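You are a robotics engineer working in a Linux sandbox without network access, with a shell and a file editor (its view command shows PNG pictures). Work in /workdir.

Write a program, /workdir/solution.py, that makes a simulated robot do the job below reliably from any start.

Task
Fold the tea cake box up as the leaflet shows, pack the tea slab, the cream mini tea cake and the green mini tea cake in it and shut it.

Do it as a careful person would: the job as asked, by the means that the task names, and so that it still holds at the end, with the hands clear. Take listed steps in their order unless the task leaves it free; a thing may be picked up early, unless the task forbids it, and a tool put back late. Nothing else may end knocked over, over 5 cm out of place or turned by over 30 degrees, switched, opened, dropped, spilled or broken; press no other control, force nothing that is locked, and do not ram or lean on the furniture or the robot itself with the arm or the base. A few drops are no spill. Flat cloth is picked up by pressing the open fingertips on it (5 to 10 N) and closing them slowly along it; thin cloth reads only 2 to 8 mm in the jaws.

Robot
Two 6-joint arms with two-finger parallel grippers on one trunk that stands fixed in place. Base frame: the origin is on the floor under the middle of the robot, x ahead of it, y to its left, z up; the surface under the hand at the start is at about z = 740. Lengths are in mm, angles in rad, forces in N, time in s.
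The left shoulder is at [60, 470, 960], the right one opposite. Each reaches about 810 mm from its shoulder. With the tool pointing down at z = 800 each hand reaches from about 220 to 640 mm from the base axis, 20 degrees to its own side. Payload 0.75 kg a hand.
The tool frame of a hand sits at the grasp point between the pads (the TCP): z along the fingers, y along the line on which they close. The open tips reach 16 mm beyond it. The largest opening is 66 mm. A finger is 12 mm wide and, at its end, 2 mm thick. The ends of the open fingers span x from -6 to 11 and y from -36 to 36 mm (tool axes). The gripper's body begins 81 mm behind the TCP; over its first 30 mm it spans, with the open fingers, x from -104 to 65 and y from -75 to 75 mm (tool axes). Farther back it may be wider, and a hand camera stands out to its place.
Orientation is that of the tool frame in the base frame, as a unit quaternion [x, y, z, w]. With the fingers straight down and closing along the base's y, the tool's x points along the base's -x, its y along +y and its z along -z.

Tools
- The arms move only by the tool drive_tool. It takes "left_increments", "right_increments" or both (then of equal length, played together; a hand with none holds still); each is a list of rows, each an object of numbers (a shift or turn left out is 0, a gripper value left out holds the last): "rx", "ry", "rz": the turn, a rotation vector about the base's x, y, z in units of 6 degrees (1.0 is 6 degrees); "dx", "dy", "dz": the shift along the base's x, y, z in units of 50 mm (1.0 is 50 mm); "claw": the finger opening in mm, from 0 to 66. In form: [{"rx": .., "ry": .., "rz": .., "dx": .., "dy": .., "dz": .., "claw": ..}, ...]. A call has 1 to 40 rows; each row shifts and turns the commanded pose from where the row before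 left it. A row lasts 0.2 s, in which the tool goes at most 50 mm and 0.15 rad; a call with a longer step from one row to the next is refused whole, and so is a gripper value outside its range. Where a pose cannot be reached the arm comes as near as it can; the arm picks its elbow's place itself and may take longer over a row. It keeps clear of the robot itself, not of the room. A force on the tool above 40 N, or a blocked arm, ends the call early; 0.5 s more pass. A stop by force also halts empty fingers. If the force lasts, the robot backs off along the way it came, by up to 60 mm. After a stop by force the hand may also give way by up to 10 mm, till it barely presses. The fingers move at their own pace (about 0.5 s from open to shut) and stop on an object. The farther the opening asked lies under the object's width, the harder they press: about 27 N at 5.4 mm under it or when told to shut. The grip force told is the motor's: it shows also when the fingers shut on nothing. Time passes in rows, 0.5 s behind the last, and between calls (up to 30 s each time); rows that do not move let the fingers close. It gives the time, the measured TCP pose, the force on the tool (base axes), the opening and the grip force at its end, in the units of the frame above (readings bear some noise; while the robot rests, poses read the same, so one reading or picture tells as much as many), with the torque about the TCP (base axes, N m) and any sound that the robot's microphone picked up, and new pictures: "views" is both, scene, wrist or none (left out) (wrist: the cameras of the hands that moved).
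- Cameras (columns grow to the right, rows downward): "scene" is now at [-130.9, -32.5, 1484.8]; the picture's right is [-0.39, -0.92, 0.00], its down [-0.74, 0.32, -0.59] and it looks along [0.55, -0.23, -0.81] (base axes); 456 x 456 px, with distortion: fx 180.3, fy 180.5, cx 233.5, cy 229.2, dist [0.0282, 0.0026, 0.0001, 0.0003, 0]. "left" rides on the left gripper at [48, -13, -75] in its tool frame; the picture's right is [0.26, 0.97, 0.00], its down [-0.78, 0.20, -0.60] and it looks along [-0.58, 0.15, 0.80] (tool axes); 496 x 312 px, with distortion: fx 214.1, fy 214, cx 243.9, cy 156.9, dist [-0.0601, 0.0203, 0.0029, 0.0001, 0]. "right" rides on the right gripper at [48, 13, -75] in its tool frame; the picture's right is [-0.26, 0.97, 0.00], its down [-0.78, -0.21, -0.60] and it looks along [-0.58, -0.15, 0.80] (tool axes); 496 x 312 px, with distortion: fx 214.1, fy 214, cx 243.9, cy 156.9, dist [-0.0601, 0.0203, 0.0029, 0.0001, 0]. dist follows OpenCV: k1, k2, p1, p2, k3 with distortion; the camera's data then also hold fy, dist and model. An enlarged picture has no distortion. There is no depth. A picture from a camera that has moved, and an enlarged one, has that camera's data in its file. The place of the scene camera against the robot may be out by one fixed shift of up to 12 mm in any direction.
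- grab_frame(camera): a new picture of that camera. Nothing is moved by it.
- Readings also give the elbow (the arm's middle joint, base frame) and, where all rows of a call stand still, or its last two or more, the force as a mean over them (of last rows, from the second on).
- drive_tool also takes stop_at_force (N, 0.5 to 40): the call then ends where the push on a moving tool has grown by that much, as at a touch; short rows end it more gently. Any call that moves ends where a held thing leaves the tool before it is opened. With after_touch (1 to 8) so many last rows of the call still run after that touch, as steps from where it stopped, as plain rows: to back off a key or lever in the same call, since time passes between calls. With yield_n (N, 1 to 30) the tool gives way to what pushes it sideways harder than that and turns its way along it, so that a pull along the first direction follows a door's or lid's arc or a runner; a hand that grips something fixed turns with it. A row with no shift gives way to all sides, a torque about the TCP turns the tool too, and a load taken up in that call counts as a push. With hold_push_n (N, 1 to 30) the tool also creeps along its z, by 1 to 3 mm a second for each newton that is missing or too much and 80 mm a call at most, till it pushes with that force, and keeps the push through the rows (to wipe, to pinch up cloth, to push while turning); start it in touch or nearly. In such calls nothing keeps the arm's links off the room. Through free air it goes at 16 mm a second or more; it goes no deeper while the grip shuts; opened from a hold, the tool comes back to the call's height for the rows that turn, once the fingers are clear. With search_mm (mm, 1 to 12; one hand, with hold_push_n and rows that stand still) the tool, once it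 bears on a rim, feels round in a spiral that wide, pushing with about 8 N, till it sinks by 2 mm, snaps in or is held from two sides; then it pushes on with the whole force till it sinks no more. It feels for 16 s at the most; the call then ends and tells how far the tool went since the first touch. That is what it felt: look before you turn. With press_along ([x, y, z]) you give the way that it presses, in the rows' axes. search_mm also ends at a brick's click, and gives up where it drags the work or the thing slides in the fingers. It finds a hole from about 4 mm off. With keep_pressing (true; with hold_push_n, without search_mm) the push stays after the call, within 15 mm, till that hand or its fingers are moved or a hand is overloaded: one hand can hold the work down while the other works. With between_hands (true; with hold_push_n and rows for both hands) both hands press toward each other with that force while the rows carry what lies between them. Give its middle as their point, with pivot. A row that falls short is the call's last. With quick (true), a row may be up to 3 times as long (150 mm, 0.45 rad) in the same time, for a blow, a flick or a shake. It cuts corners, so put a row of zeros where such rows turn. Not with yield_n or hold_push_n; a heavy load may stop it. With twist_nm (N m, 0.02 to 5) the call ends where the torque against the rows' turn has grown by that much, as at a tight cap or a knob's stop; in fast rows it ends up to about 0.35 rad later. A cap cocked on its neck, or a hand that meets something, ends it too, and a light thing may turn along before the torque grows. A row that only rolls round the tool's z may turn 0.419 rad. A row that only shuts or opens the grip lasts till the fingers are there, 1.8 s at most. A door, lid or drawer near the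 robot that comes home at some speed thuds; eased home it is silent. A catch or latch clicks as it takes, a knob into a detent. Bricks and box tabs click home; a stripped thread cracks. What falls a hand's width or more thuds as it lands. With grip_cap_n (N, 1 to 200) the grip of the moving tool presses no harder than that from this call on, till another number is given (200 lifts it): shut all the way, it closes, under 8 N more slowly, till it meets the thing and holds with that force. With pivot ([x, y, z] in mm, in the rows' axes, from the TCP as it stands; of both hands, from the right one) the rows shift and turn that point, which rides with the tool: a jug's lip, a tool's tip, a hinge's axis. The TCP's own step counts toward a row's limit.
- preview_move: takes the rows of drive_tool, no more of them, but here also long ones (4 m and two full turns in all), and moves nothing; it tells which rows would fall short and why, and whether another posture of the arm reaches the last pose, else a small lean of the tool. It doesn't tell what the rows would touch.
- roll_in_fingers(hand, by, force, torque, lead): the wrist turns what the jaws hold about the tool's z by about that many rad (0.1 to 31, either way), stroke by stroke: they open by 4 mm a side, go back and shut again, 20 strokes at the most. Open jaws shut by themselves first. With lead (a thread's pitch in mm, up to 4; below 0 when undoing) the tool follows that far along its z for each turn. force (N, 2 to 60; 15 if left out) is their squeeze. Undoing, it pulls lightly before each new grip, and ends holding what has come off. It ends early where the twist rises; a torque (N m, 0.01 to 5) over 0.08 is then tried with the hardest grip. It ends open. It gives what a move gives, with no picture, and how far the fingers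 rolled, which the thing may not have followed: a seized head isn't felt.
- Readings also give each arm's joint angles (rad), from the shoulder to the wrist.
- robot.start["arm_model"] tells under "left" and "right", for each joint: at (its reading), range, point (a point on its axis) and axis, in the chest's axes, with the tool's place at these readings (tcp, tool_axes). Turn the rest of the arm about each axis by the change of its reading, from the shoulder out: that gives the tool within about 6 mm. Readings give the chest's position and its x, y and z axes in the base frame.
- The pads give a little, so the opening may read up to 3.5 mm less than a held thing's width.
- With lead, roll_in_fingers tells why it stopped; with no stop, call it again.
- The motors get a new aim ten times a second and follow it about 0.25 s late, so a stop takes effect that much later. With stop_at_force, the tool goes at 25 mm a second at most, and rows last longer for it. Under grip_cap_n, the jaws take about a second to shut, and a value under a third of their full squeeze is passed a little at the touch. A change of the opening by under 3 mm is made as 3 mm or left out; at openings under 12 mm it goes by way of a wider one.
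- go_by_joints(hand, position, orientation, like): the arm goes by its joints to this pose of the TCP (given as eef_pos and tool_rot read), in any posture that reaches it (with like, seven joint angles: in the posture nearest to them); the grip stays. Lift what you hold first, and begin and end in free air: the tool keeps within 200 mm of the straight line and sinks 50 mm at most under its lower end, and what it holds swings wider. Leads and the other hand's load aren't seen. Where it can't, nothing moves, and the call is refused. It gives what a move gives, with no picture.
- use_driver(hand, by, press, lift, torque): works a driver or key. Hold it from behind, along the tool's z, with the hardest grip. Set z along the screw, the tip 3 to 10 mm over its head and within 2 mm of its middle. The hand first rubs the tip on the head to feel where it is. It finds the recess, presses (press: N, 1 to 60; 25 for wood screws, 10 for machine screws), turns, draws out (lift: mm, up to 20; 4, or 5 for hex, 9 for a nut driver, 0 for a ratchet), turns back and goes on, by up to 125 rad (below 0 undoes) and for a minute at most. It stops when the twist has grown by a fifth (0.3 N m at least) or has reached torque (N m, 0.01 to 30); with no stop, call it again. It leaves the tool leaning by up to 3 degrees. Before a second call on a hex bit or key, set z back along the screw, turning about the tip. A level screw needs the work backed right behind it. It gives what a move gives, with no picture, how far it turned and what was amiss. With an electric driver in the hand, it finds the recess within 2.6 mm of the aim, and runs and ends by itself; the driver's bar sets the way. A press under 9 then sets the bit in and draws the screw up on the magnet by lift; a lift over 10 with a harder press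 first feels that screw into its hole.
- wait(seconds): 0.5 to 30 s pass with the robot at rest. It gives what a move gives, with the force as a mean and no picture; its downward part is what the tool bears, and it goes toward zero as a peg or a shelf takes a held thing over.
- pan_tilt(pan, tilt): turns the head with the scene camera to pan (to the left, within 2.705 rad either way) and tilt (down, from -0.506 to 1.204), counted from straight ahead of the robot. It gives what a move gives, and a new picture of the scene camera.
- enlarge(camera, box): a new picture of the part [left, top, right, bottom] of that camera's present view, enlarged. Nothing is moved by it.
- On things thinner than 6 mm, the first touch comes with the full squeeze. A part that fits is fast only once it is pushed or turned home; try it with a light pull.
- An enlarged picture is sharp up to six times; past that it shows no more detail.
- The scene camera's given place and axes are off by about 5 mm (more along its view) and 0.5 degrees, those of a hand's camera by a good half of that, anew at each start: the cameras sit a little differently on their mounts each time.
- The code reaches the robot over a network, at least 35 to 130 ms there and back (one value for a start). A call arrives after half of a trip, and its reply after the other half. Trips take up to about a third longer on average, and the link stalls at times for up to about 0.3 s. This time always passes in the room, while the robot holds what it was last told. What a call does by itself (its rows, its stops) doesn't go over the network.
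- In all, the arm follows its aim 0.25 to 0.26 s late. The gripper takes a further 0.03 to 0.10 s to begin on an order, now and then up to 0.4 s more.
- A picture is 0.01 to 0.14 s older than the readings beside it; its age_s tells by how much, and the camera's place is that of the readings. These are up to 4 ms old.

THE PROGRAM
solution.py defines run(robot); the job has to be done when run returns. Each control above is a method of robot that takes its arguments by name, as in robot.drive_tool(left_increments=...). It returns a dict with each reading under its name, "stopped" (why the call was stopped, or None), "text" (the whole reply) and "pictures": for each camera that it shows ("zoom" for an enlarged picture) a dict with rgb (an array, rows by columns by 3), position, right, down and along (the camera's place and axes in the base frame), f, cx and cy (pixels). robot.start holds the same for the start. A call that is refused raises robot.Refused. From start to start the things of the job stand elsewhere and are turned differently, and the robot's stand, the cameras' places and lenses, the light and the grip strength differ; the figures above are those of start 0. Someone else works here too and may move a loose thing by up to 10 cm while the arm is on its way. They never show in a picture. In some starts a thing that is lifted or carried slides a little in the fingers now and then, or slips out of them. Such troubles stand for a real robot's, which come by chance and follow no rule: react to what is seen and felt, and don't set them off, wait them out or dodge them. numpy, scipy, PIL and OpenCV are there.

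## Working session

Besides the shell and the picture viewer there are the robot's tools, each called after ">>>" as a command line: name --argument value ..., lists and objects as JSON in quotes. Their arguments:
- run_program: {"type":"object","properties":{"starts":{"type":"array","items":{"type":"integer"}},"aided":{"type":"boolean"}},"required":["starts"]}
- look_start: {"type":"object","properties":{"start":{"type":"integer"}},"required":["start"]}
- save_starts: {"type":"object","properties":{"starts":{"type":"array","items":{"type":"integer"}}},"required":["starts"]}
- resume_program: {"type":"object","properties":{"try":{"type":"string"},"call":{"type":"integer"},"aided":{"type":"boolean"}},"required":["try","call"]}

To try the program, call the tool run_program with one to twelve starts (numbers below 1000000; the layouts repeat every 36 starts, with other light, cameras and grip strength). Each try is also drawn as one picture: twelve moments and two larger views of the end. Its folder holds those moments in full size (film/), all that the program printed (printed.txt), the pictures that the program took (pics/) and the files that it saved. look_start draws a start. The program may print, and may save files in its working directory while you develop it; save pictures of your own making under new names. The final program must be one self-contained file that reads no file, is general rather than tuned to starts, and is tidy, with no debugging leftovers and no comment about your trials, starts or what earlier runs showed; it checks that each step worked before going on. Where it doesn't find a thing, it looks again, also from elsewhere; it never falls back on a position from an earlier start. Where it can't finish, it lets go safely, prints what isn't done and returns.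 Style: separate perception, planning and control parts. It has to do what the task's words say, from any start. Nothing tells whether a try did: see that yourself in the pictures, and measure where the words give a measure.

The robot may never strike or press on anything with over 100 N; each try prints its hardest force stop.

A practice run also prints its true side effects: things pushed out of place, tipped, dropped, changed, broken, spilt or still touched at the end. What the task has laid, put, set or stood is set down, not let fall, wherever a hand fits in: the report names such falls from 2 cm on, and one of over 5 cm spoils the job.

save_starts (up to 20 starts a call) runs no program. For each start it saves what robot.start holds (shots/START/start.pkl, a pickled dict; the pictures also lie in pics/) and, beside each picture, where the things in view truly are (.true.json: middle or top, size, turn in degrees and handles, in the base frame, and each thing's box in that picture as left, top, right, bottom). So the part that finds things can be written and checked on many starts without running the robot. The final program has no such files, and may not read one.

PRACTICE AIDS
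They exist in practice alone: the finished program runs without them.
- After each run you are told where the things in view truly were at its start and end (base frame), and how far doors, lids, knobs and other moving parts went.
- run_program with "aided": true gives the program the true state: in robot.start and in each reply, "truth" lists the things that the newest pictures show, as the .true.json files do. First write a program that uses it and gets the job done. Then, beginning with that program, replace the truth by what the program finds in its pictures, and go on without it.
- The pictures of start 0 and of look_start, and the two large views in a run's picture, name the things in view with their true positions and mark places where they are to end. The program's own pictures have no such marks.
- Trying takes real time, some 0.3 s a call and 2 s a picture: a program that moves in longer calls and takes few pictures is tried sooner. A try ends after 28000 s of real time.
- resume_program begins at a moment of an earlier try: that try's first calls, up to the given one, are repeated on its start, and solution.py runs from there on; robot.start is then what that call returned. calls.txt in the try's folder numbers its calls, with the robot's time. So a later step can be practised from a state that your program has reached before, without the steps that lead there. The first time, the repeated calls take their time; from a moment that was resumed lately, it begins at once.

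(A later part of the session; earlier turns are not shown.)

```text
start 29: the program ran to its end; ended at 1002 s after 420 calls; force stops 0; side effects: none; picture: runs/074_start29/film.png
truly, at the start (base frame, mm): tea cake box middle [386.0, 90.0, 741.0], turned -167.0 degrees; tea slab middle [324.0, -389.0, 750.0], turned 137.0 degrees; tea cake box inside top [387.0, 88.0, 743.0], turned -167.0 degrees; mini tea cake middle [446.0, -421.0, 750.0], turned 146.0 degrees; mini tea cake middle [513.0, -273.0, 750.0], turned 169.0 degrees; tea cake box right back ear middle [288.0, -26.0, 741.0], turned to 0.0 degrees (shut 90.0, open 0.0); tea cake box right side middle [267.0, 63.0, 741.0], turned to 0.0 degrees (shut 90.0, open 0.0); tea cake box lid flap middle [443.0, -164.0, 741.0], turned to 0.0 degrees (shut 90.0, open 0.0); tea cake box back wall middle [406.0, 0.0, 741.0], turned to -0.0 degrees (shut 90.0, open 0.0); tea cake box right lid wing middle [318.0, -111.0, 741.0], turned to 0.0 degrees (shut 90.0, open 0.0); tea cake box right front ear middle [247.0, 153.0, 741.0], turned to -0.0 degrees (shut 90.0, open 0.0); tea cake box lid middle [425.0, -84.0, 741.0], turned to -0.0 degrees (shut 90.0, open 0.0); tea cake box front wall middle [366.0, 179.0, 741.0], turned to -0.0 degrees (shut 90.0, open 0.0); tea cake box wall top middle [360.0, 207.0, 741.0], turned to -0.0 degrees (shut 90.0, open 0.0); tea cake box inner wall middle [354.0, 234.0, 741.0], turned to -0.0 degrees (shut 90.0, open 0.0); tea cake box left back ear middle [525.0, 27.0, 741.0], turned to 0.0 degrees (shut 90.0, open 0.0)
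truly, at the end (base frame, mm): tea cake box middle [389.0, 45.0, 741.0], turned 178.0 degrees; tea slab middle [397.0, 8.0, 753.0], turned 177.0 degrees; tea cake box inside top [389.0, 43.0, 743.0], turned 178.0 degrees; mini tea cake middle [429.0, 65.0, 753.0], turned 145.0 degrees; mini tea cake middle [351.0, 70.0, 753.0], turned 170.0 degrees; tea cake box wall top middle [392.0, 108.0, 792.0], turned to 84.1 degrees (shut 90.0, open 0.0); tea cake box front wall middle [392.0, 112.0, 767.0], turned to 89.5 degrees (shut 90.0, open 0.0); tea cake box inner wall middle [391.0, 105.0, 768.0], turned to 95.1 degrees (shut 90.0, open 0.0); tea cake box lid flap middle [391.0, 100.0, 766.0], turned to 85.1 degrees (shut 90.0, open 0.0); tea cake box lid middle [389.0, 38.0, 789.0], turned to 94.6 degrees (shut 90.0, open 0.0); tea cake box right side middle [293.0, 48.0, 767.0], turned to 89.8 degrees (shut 90.0, open 0.0); tea cake box right lid wing middle [298.0, 43.0, 770.0], turned to 92.9 degrees (shut 90.0, open 0.0); blue sample tube middle [478.0, -760.0, 803.0], turned -90.0 degrees
truly, parts that move: tea cake box right back ear turns from 90 (shut) to 0 (open) degrees: 0 at the start, -68.1 to 172 on the way, 90 at the end; tea cake box right side turns from 90 (shut) to 0 (open) degrees: 0 at the start, 0 to 159.7 on the way, 89.8 at the end; tea cake box lid flap turns from 90 (shut) to 0 (open) degrees: 0 at the start, -0.1 to 125.5 on the way, 85.1 at the end; tea cake box back wall turns from 90 (shut) to 0 (open) degrees: -0 at the start, -0.8 to 90.6 on the way, 87.7 at the end; tea cake box right lid wing turns from 90 (shut) to 0 (open) degrees: 0 at the start, 0 to 172 on the way, 92.9 at the end; tea cake box right front ear turns from 90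 (shut) to 0 (open) degrees: -0 at the start, -70.4 to 172 on the way, 89.6 at the end; tea cake box lid turns from 90 (shut) to 0 (open) degrees: -0 at the start, -0.3 to 94.8 on the way, 94.6 at the end; tea cake box front wall turns from 90 (shut) to 0 (open) degrees: -0 at the start, -0.1 to 90.6 on the way, 89.5 at the end
The box is folded, packed and shut.

start 30: the program ran to its end; ended at 1112 s after 471 calls; force stops 0; side effects: none; picture: runs/074_start30/film.png
truly, at the start (base frame, mm): tea cake box middle [364.0, 104.0, 741.0], turned 159.0 degrees; tea slab middle [424.0, -221.0, 750.0], turned -12.0 degrees; tea cake box inside top [363.0, 103.0, 743.0], turned 159.0 degrees; mini tea cake middle [276.0, -256.0, 750.0], turned -144.0 degrees; mini tea cake middle [529.0, -340.0, 750.0], turned 101.0 degrees; tea cake box back wall middle [330.0, 19.0, 741.0], turned to -0.0 degrees (shut 90.0, open 0.0); tea cake box lid middle [299.0, -62.0, 741.0], turned to -0.0 degrees (shut 90.0, open 0.0); tea cake box left back ear middle [444.0, -25.0, 741.0], turned to 0.0 degrees (shut 90.0, open 0.0); tea cake box left side middle [477.0, 60.0, 741.0], turned to 0.0 degrees (shut 90.0, open 0.0); tea cake box left lid wing middle [401.0, -105.0, 741.0], turned to 0.0 degrees (shut 90.0, open 0.0); tea cake box right back ear middle [217.0, 63.0, 741.0], turned to 0.0 degrees (shut 90.0, open 0.0); tea cake box right side middle [250.0, 148.0, 741.0], turned to 0.0 degrees (shut 90.0, open 0.0); tea cake box lid flap middle [269.0, -138.0, 741.0], turned to 0.0 degrees (shut 90.0, open 0.0); tea cake box front wall middle [397.0, 190.0, 741.0], turned to -0.0 degrees (shut 90.0, open 0.0); tea cake box left front ear middle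 [511.0, 146.0, 741.0], turned to -0.0 degrees (shut 90.0, open 0.0); tea cake box wall top middle [407.0, 216.0, 741.0], turned to -0.0 degrees (shut 90.0, open 0.0)
truly, at the end (base frame, mm): tea cake box middle [382.0, 43.0, 741.0], turned 179.0 degrees; tea slab middle [390.0, 8.0, 753.0], turned -2.0 degrees; tea cake box inside top [382.0, 42.0, 743.0], turned 179.0 degrees; mini tea cake middle [418.0, 66.0, 753.0], turned -175.0 degrees; mini tea cake middle [343.0, 63.0, 753.0], turned 162.0 degrees; tea cake box wall top middle [384.0, 107.0, 792.0], turned to 81.5 degrees (shut 90.0, open 0.0); leaflet middle [647.0, 309.0, 873.0], turned -82.0 degrees; blue sample tube middle [428.0, -710.0, 803.0], turned -90.0 degrees; tea cake box front wall middle [384.0, 110.0, 767.0], turned to 89.5 degrees (shut 90.0, open 0.0); tea cake box inner wall middle [383.0, 103.0, 768.0], turned to 97.6 degrees (shut 90.0, open 0.0); tea cake box lid flap middle [383.0, 99.0, 769.0], turned to 86.9 degrees (shut 90.0, open 0.0); tea cake box lid middle [382.0, 37.0, 791.0], turned to 92.8 degrees (shut 90.0, open 0.0); tea cake box right side middle [286.0, 46.0, 767.0], turned to 89.8 degrees (shut 90.0, open 0.0); tea cake box right lid wing middle [291.0, 41.0, 772.0], turned to 93.8 degrees (shut 90.0, open 0.0)
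truly, parts that move: tea cake box back wall turns from 90 (shut) to 0 (open) degrees: -0 at the start, -0.9 to 90.6 on the way, 87.8 at the end; tea cake box lid turns from 90 (shut) to 0 (open) degrees: -0 at the start, -0.2 to 92.8 on the way, 92.8 at the end; tea cake box left back ear turns from 90 (shut) to 0 (open) degrees: 0 at the start, -33.7 to 172 on the way, 92.5 at the end; tea cake box left side turns from 90 (shut) to 0 (open) degrees: 0 at the start, 0 to 149.3 on the way, 88.8 at the end; tea cake box left lid wing turns from 90 (shut) to 0 (open) degrees: 0 at the start, 0 to 172 on the way, 94.1 at the end; tea cake box right back ear turns from 90 (shut) to 0 (open) degrees: 0 at the start, -69.6 to 172 on the way, 92.5 at the end; tea cake box right side turns from 90 (shut) to 0 (open) degrees: 0 at the start, 0 to 160 on the way, 89.8 at the end; tea cake box lid flap turns from 90 (shut) to 0 (open) degrees: 0 at the start, 0 to 126.8 on the way, 86.9 at the end
The box is folded, packed and shut.

start 31: the program ran to its end; ended at 1118 s after 488 calls; force stops 0; side effects: none; picture: runs/074_start31/film.png
truly, at the start (base frame, mm): tea cake box middle [422.0, 73.0, 741.0], turned -171.0 degrees; tea slab middle [495.0, -372.0, 750.0], turned -155.0 degrees; tea cake box inside top [423.0, 71.0, 743.0], turned -171.0 degrees; mini tea cake middle [528.0, -278.0, 750.0], turned 80.0 degrees; mini tea cake middle [360.0, -288.0, 750.0], turned 10.0 degrees; tea cake box right side middle [302.0, 53.0, 741.0], turned to 0.0 degrees (shut 90.0, open 0.0); tea cake box right front ear middle [288.0, 144.0, 741.0], turned to -0.0 degrees (shut 90.0, open 0.0); tea cake box front wall middle [408.0, 163.0, 741.0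], turned to -0.0 degrees (shut 90.0, open 0.0); tea cake box right back ear middle [317.0, -37.0, 741.0], turned to 0.0 degrees (shut 90.0, open 0.0); tea cake box wall top middle [403.0, 191.0, 741.0], turned to -0.0 degrees (shut 90.0, open 0.0); tea cake box back wall middle [437.0, -18.0, 741.0], turned to -0.0 degrees (shut 90.0, open 0.0); tea cake box inner wall middle [399.0, 219.0, 741.0], turned to -0.0 degrees (shut 90.0, open 0.0); tea cake box left side middle [543.0, 92.0, 741.0], turned to 0.0 degrees (shut 90.0, open 0.0); tea cake box right lid wing middle [343.0, -124.0, 741.0], turned to 0.0 degrees (shut 90.0, open 0.0); tea cake box lid middle [451.0, -103.0, 741.0], turned to -0.0 degrees (shut 90.0, open 0.0); tea cake box left front ear middle [527.0, 184.0, 741.0], turned to -0.0 degrees (shut 90.0, open 0.0)
truly, at the end (base frame, mm): tea cake box middle [391.0, 44.0, 741.0], turned 179.0 degrees; tea slab middle [393.0, 9.0, 753.0], turned 179.0 degrees; tea cake box inside top [391.0, 42.0, 743.0], turned 179.0 degrees; mini tea cake middle [428.0, 67.0, 753.0], turned 80.0 degrees; mini tea cake middle [351.0, 64.0, 753.0], turned 9.0 degrees; tea cake box wall top middle [391.0, 107.0, 792.0], turned to 80.6 degrees (shut 90.0, open 0.0); tea cake box front wall middle [392.0, 110.0, 767.0], turned to 89.5 degrees (shut 90.0, open 0.0); tea cake box inner wall middle [391.0, 103.0, 768.0], turned to 98.5 degrees (shut 90.0, open 0.0); tea cake box lid flap middle [391.0, 99.0, 769.0], turned to 86.7 degrees (shut 90.0, open 0.0); tea cake box lid middle [391.0, 37.0, 791.0], turned to 93.0 degrees (shut 90.0, open 0.0); blue sample tube middle [478.0, -760.0, 803.0], turned -90.0 degrees; tea cake box right side middle [294.0, 45.0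, 767.0], turned to 89.8 degrees (shut 90.0, open 0.0); tea cake box right lid wing middle [300.0, 40.0, 772.0], turned to 93.1 degrees (shut 90.0, open 0.0); leaflet middle [725.0, 282.0, 873.0], turned -89.0 degrees
truly, parts that move: tea cake box right side turns from 90 (shut) to 0 (open) degrees: 0 at the start, 0 to 150.6 on the way, 89.8 at the end; tea cake box right front ear turns from 90 (shut) to 0 (open) degrees: -0 at the start, -38.5 to 172 on the way, 89.6 at the end; tea cake box front wall turns from 90 (shut) to 0 (open) degrees: -0 at the start, -0.1 to 90.6 on the way, 89.5 at the end; tea cake box right back ear turns from 90 (shut) to 0 (open) degrees: 0 at the start, -38.4 to 172 on the way, 91.3 at the end; tea cake box wall top turns from 90 (shut) to 0 (open) degrees: -0 at the start, -1.9 to 82.2 on the way, 80.6 at the end; tea cake box back wall turns from 90 (shut) to 0 (open) degrees: -0 at the start, -0.8 to 90.6 on the way, 87.7 at the end; tea cake box inner wall turns from 90 (shut) to 0 (open) degrees: -0 at the start, -0.2 to 154.5 on the way, 98.5 at the end; tea cake box left side turns from 90 (shut) to 0 (open) degrees: 0 at the start, 0 to 148.3 on the way, 88.8 at the end
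The box is folded, packed and shut.

start 32: the program ran to its end; ended at 976 s after 446 calls; force stops 0; side effects: none; picture: runs/074_start32/film.png
truly, at the start (base frame, mm): tea cake box middle [360.0, 311.0, 741.0], turned 33.0 degrees; tea slab middle [407.0, -73.0, 750.0], turned 116.0 degrees; tea cake box inside top [359.0, 312.0, 743.0], turned 33.0 degrees; mini tea cake middle [337.0, -294.0, 750.0], turned 25.0 degrees; mini tea cake middle [371.0, -189.0, 750.0], turned -132.0 degrees; tea cake box front wall middle [410.0, 234.0, 741.0], turned to -0.0 degrees (shut 90.0, open 0.0); tea cake box wall top middle [425.0, 210.0, 741.0], turned to -0.0 degrees (shut 90.0, open 0.0); tea cake box left front ear middle [308.0, 167.0, 741.0], turned to -0.0 degrees (shut 90.0, open 0.0); tea cake box inner wall middle [440.0, 186.0, 741.0], turned to -0.0 degrees (shut 90.0, open 0.0); tea cake box left side middle [258.0, 245.0, 741.0], turned to 0.0 degrees (shut 90.0, open 0.0); tea cake box right front ear middle [512.0, 299.0, 741.0], turned to -0.0 degrees (shut 90.0, open 0.0); tea cake box back wall middle [310.0, 388.0, 741.0], turned to -0.0 degrees (shut 90.0, open 0.0); tea cake box left back ear middle [209.0, 322.0, 741.0], turned to 0.0 degrees (shut 90.0, open 0.0); tea cake box right side middle [462.0, 377.0, 741.0], turned to 0.0 degrees (shut 90.0, open 0.0); leaflet middle [681.0, -50.0, 873.0], turned 90.0 degrees; tea cake box right back ear middle [413.0, 453.0, 741.0], turned to 0.0 degrees (shut 90.0, open 0.0)
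truly, at the end (base frame, mm): tea cake box middle [355.0, 49.0, 742.0], turned 26.0 degrees; tea slab middle [396.0, -408.0, 750.0], turned 180.0 degrees; tea cake box inside top [355.0, 51.0, 743.0], turned 26.0 degrees; mini tea cake middle [338.0, -308.0, 750.0], turned 25.0 degrees; mini tea cake middle [454.0, -313.0, 750.0], turned -132.0 degrees; tea cake box lid flap middle [242.0, 284.0, 741.0], turned to 0.0 degrees (shut 90.0, open 0.0); tea cake box right lid wing middle [376.0, 261.0, 742.0], turned to 0.1 degrees (shut 90.0, open 0.0); blue sample tube middle [428.0, -610.0, 803.0], turned -90.0 degrees; tea cake box lid middle [278.0, 210.0, 742.0], turned to -0.0 degrees (shut 90.0, open 0.0); tea cake box right back ear middle [425.0, 184.0, 742.0], turned to 0.2 degrees (shut 90.0, open 0.0); filling block middle [400.0, -670.0, 754.0], turned -90.0 degrees; tea cake box back wall middle [315.0, 132.0, 742.0], turned to -0.0 degrees (shut 90.0, open 0.0); tea cake box left front ear middle [286.0, -87.0, 742.0], turned to -0.0 degrees (shut 90.0, open 0.0); tea cake box inner wall middle [420.0, -84.0, 742.0], turned to -0.0 degrees (shut 90.0, open 0.0); tea cake box right side middle [465.0, 102.0, 742.0], turned to 0.2 degrees (shut 90.0, open 0.0); leaflet middle [720.0, 399.0, 873.0], turned -87.0 degrees
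truly, parts that move: tea cake box front wall turns from 90 (shut) to 0 (open) degrees: -0 at the start, -0 to 0.1 on the way, 0 at the end; tea cake box wall top turns from 90 (shut) to 0 (open) degrees: -0 at the start, -0 to -0 on the way, -0 at the end; tea cake box left front ear turns from 90 (shut) to 0 (open) degrees: -0 at the start, -0 to -0 on the way, -0 at the end; tea cake box inner wall turns from 90 (shut) to 0 (open) degrees: -0 at the start, -0 to -0 on the way, -0 at the end; tea cake box left side turns from 90 (shut) to 0 (open) degrees: 0 at the start, 0 to 0.3 on the way, 0.3 at the end; tea cake box right front ear turns from 90 (shut) to 0 (open) degrees: -0 at the start, -0 to -0 on the way, -0 at the end; tea cake box back wall turns from 90 (shut) to 0 (open) degrees: -0 at the start, -0 to -0 on the way, -0 at the end; tea cake box left back ear turns from 90 (shut) to 0 (open) degrees: 0 at the start, 0 to 0.3 on the way, 0.3 at the end
Stopped, because the box cannot be brought within reach. Not done: fold the far side wall; fold the near side wall; fold the far back ear in; fold the far front ear in; fold the near back ear in; fold the near front ear in; bend the inner wall up; crease the inner wall; roll the front wall over the ears; fold the far wing; fold the near wing; fold the flap; pack the tea slab; pack the cream cake; pack the green cake; raise the back wall; shut the lid

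start 33: the program ran to its end; ended at 1060 s after 445 calls; force stops 0; side effects: none; picture: runs/074_start33/film.png
truly, at the start (base frame, mm): tea cake box middle [334.0, 109.0, 741.0], turned 163.0 degrees; tea slab middle [499.0, -322.0, 750.0], turned 72.0 degrees; tea cake box inside top [334.0, 107.0, 743.0], turned 163.0 degrees; mini tea cake middle [288.0, -238.0, 750.0], turned -123.0 degrees; mini tea cake middle [392.0, -245.0, 750.0], turned 84.0 degrees; tea cake box back wall middle [307.0, 21.0, 741.0], turned to -0.0 degrees (shut 90.0, open 0.0); tea cake box left lid wing middle [387.0, -97.0, 741.0], turned to 0.0 degrees (shut 90.0, open 0.0); tea cake box lid flap middle [258.0, -141.0, 741.0], turned to 0.0 degrees (shut 90.0, open 0.0); tea cake box left side middle [450.0, 73.0, 741.0], turned to 0.0 degrees (shut 90.0, open 0.0); tea cake box front wall middle [361.0, 196.0, 741.0], turned to -0.0 degrees (shut 90.0, open 0.0); tea cake box left back ear middle [424.0, -14.0, 741.0], turned to 0.0 degrees (shut 90.0, open 0.0); tea cake box right side middle [218.0, 144.0, 741.0], turned to 0.0 degrees (shut 90.0, open 0.0); tea cake box wall top middle [369.0, 223.0, 741.0], turned to -0.0 degrees (shut 90.0, open 0.0); tea cake box lid middle [282.0, -62.0, 741.0], turned to -0.0 degrees (shut 90.0, open 0.0); tea cake box left front ear middle [477.0, 162.0, 741.0], turned to -0.0 degrees (shut 90.0, open 0.0); tea cake box inner wall middle [377.0, 250.0, 741.0], turned to -0.0 degrees (shut 90.0, open 0.0)
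truly, at the end (base frame, mm): tea cake box middle [382.0, 40.0, 741.0], turned 179.0 degrees; tea slab middle [390.0, 4.0, 753.0], turned 179.0 degrees; tea cake box inside top [382.0, 39.0, 743.0], turned 179.0 degrees; mini tea cake middle [420.0, 63.0, 753.0], turned -122.0 degrees; mini tea cake middle [343.0, 61.0, 753.0], turned 82.0 degrees; tea cake box wall top middle [383.0, 104.0, 792.0], turned to 80.2 degrees (shut 90.0, open 0.0); blue sample tube middle [428.0, -710.0, 803.0], turned -90.0 degrees; tea cake box front wall middle [383.0, 107.0, 767.0], turned to 89.5 degrees (shut 90.0, open 0.0); tea cake box inner wall middle [383.0, 100.0, 768.0], turned to 98.9 degrees (shut 90.0, open 0.0); tea cake box lid flap middle [383.0, 96.0, 765.0], turned to 85.0 degrees (shut 90.0, open 0.0); leaflet middle [701.0, 318.0, 873.0], turned -96.0 degrees; tea cake box lid middle [382.0, 34.0, 789.0], turned to 94.8 degrees (shut 90.0, open 0.0); tea cake box right side middle [286.0, 42.0, 767.0], turned to 89.8 degrees (shut 90.0, open 0.0); tea cake box right lid wing middle [291.0, 37.0, 770.0], turned to 92.9 degrees (shut 90.0, open 0.0); tea cake box back wall middle [381.0, -27.0, 767.0], turned to 87.7 degrees (shut 90.0, open 0.0)
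truly, parts that move: tea cake box back wall turns from 90 (shut) to 0 (open) degrees: -0 at the start, -0.4 to 90.6 on the way, 87.7 at the end; tea cake box left lid wing turns from 90 (shut) to 0 (open) degrees: 0 at the start, 0 to 172 on the way, 93.9 at the end; tea cake box lid flap turns from 90 (shut) to 0 (open) degrees: 0 at the start, 0 to 127.1 on the way, 85 at the end; tea cake box left side turns from 90 (shut) to 0 (open) degrees: 0 at the start, 0 to 149.2 on the way, 88.8 at the end; tea cake box front wall turns from 90 (shut) to 0 (open) degrees: -0 at the start, -0.1 to 91.3 on the way, 89.5 at the end; tea cake box left back ear turns from 90 (shut) to 0 (open) degrees: 0 at the start, -32.6 to 172 on the way, 90.8 at the end; tea cake box right side turns from 90 (shut) to 0 (open) degrees: 0 at the start, 0 to 157 on the way, 89.8 at the end; tea cake box wall top turns from 90 (shut) to 0 (open) degrees: -0 at the start, -3.3 to 82 on the way, 80.2 at the end
The box is folded, packed and shut.

start 34: the program ran to its end; ended at 1144 s after 485 calls; force stops 0; side effects: none; picture: runs/074_start34/film.png
truly, at the start (base frame, mm): tea cake box middle [434.0, 171.0, 741.0], turned 159.0 degrees; tea slab middle [582.0, -280.0, 750.0], turned -139.0 degrees; tea cake box inside top [434.0, 169.0, 743.0], turned 159.0 degrees; mini tea cake middle [360.0, -255.0, 750.0], turned -26.0 degrees; mini tea cake middle [510.0, -174.0, 750.0], turned 60.0 degrees; tea cake box lid flap middle [339.0, -72.0, 741.0], turned to 0.0 degrees (shut 90.0, open 0.0); tea cake box lid middle [369.0, 5.0, 741.0], turned to -0.0 degrees (shut 90.0, open 0.0); tea cake box right lid wing middle [265.0, 42.0, 741.0], turned to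 0.0 degrees (shut 90.0, open 0.0); tea cake box right back ear middle [288.0, 130.0, 741.0], turned to 0.0 degrees (shut 90.0, open 0.0); tea cake box left lid wing middle [471.0, -39.0, 741.0], turned to 0.0 degrees (shut 90.0, open 0.0); tea cake box back wall middle [401.0, 85.0, 741.0], turned to -0.0 degrees (shut 90.0, open 0.0); tea cake box right side middle [321.0, 215.0, 741.0], turned to 0.0 degrees (shut 90.0, open 0.0); tea cake box left back ear middle [514.0, 41.0, 741.0], turned to 0.0 degrees (shut 90.0, open 0.0); tea cake box right front ear middle [355.0, 301.0, 741.0], turned to -0.0 degrees (shut 90.0, open 0.0); tea cake box front wall middle [468.0, 256.0, 741.0], turned to -0.0 degrees (shut 90.0, open 0.0); tea cake box left side middle [548.0, 126.0, 741.0], turned to 0.0 degrees (shut 90.0, open 0.0)
truly, at the end (base frame, mm): tea cake box middle [387.0, 39.0, 741.0], turned 178.0 degrees; tea slab middle [397.0, 0.0, 753.0], turned -1.0 degrees; tea cake box inside top [387.0, 38.0, 743.0], turned 178.0 degrees; mini tea cake middle [423.0, 62.0, 753.0], turned -58.0 degrees; mini tea cake middle [347.0, 62.0, 753.0], turned 59.0 degrees; tea cake box wall top middle [389.0, 103.0, 792.0], turned to 79.3 degrees (shut 90.0, open 0.0); tea cake box front wall middle [389.0, 106.0, 767.0], turned to 89.5 degrees (shut 90.0, open 0.0); tea cake box inner wall middle [389.0, 99.0, 768.0], turned to 99.7 degrees (shut 90.0, open 0.0); tea cake box lid flap middle [389.0, 95.0, 765.0], turned to 84.7 degrees (shut 90.0, open 0.0); blue sample tube middle [528.0, -710.0, 803.0], turned -90.0 degrees; tea cake box lid middle [387.0, 32.0, 788.0], turned to 95.1 degrees (shut 90.0, open 0.0); tea cake box right side middle [291.0, 42.0, 767.0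], turned to 89.8 degrees (shut 90.0, open 0.0); tea cake box right lid wing middle [296.0, 37.0, 770.0], turned to 92.4 degrees (shut 90.0, open 0.0)
truly, parts that move: tea cake box lid flap turns from 90 (shut) to 0 (open) degrees: 0 at the start, 0 to 124.2 on the way, 84.7 at the end; tea cake box lid turns from 90 (shut) to 0 (open) degrees: -0 at the start, -0.3 to 95.2 on the way, 95.1 at the end; tea cake box right lid wing turns from 90 (shut) to 0 (open) degrees: 0 at the start, 0 to 172 on the way, 92.4 at the end; tea cake box right back ear turns from 90 (shut) to 0 (open) degrees: 0 at the start, -52.4 to 172 on the way, 89.9 at the end; tea cake box left lid wing turns from 90 (shut) to 0 (open) degrees: 0 at the start, 0 to 172 on the way, 92.7 at the end; tea cake box back wall turns from 90 (shut) to 0 (open) degrees: -0 at the start, -0.4 to 90.5 on the way, 87.7 at the end; tea cake box right side turns from 90 (shut) to 0 (open) degrees: 0 at the start, 0 to 154.5 on the way, 89.8 at the end; tea cake box left back ear turns from 90 (shut) to 0 (open) degrees: 0 at the start, -33.1 to 172 on the way, 89.9 at the end
The box is folded, packed and shut.

start 35: the program ran to its end; ended at 922 s after 445 calls; force stops 0; side effects: none; picture: runs/074_start35/film.png
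truly, at the start (base frame, mm): tea cake box middle [372.0, 269.0, 741.0], turned -28.0 degrees; tea slab middle [449.0, -139.0, 750.0], turned 172.0 degrees; tea cake box inside top [373.0, 271.0, 743.0], turned -28.0 degrees; mini tea cake middle [331.0, -111.0, 750.0], turned -83.0 degrees; mini tea cake middle [353.0, -284.0, 750.0], turned 82.0 degrees; tea cake box inner wall middle [301.0, 139.0, 741.0], turned to 0.0 degrees (shut 90.0, open 0.0); tea cake box wall top middle [315.0, 163.0, 741.0], turned to 0.0 degrees (shut 90.0, open 0.0); tea cake box front wall middle [328.0, 188.0, 741.0], turned to -0.0 degrees (shut 90.0, open 0.0); tea cake box right front ear middle [435.0, 130.0, 741.0], turned to -0.0 degrees (shut 90.0, open 0.0); tea cake box left front ear middle [221.0, 246.0, 741.0], turned to -0.0 degrees (shut 90.0, open 0.0); tea cake box right side middle [479.0, 211.0, 741.0], turned to 0.0 degrees (shut 90.0, open 0.0); tea cake box left side middle [265.0, 327.0, 741.0], turned to 0.0 degrees (shut 90.0, open 0.0); tea cake box back wall middle [416.0, 350.0, 741.0], turned to -0.0 degrees (shut 90.0, open 0.0); tea cake box right back ear middle [522.0, 291.0, 741.0], turned to 0.0 degrees (shut 90.0, open 0.0); tea cake box left back ear middle [309.0, 407.0, 741.0], turned to 0.0 degrees (shut 90.0, open 0.0)
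truly, at the end (base frame, mm): tea cake box middle [353.0, 57.0, 742.0], turned -26.0 degrees; tea slab middle [489.0, -352.0, 750.0], turned -180.0 degrees; tea cake box inside top [353.0, 59.0, 743.0], turned -26.0 degrees; mini tea cake middle [335.0, -403.0, 750.0], turned -82.0 degrees; mini tea cake middle [366.0, -301.0, 750.0], turned 82.0 degrees; tea cake box left lid wing middle [334.0, 268.0, 742.0], turned to 0.1 degrees (shut 90.0, open 0.0); tea cake box lid flap middle [468.0, 290.0, 741.0], turned to 0.0 degrees (shut 90.0, open 0.0); tea cake box left back ear middle [284.0, 193.0, 742.0], turned to 0.2 degrees (shut 90.0, open 0.0); tea cake box lid middle [432.0, 217.0, 741.0], turned to 0.0 degrees (shut 90.0, open 0.0); blue sample tube middle [428.0, -660.0, 803.0], turned -90.0 degrees; tea cake box back wall middle [393.0, 139.0, 742.0], turned to -0.0 degrees (shut 90.0, open 0.0); tea cake box left side middle [244.0, 111.0, 742.0], turned to 0.2 degrees (shut 90.0, open 0.0); leaflet middle [692.0, 377.0, 873.0], turned -81.0 degrees; tea cake box right lid wing middle [532.0, 171.0, 742.0], turned to 0.1 degrees (shut 90.0, open 0.0); filling block middle [400.0, -720.0, 754.0], turned -90.0 degrees; tea cake box inner wall middle [287.0, -76.0, 742.0], turned to 0.0 degrees (shut 90.0, open 0.0)
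truly, parts that move: tea cake box inner wall turns from 90 (shut) to 0 (open) degrees: 0 at the start, 0 to 0 on the way, 0 at the end; tea cake box wall top turns from 90 (shut) to 0 (open) degrees: 0 at the start, 0 to 0 on the way, 0 at the end; tea cake box front wall turns from 90 (shut) to 0 (open) degrees: -0 at the start, -0 to 0.1 on the way, 0 at the end; tea cake box right front ear turns from 90 (shut) to 0 (open) degrees: -0 at the start, -0 to -0 on the way, 0 at the end; tea cake box left front ear turns from 90 (shut) to 0 (open) degrees: -0 at the start, -0 to 0.1 on the way, 0.1 at the end; tea cake box right side turns from 90 (shut) to 0 (open) degrees: 0 at the start, 0 to 0.2 on the way, 0.2 at the end; tea cake box left side turns from 90 (shut) to 0 (open) degrees: 0 at the start, 0 to 0.2 on the way, 0.2 at the end; tea cake box back wall turns from 90 (shut) to 0 (open) degrees: -0 at the start, -0 to -0 on the way, -0 at the end
Stopped, because the box cannot be brought within reach. Not done: fold the far side wall; fold the near side wall; fold the far back ear in; fold the far front ear in; fold the near back ear in; fold the near front ear in; bend the inner wall up; crease the inner wall; roll the front wall over the ears; fold the far wing; fold the near wing; fold the flap; pack the tea slab; pack the cream cake; pack the green cake; raise the back wall; shut the lid
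```

```bash
cd /workdir && ls && wc -l src/*.py && md5sum solution.py
```

```text
dev
pics
runs
shots
solution.py
src
start0
  306 src/a_geometry.py
  439 src/b_perception.py
  288 src/c_planning.py
  197 src/d_control.py
  533 src/d_moves.py
  317 src/e_job.py
 2080 total
4896fad1da0cf4b16191262b783a1146  solution.py
```

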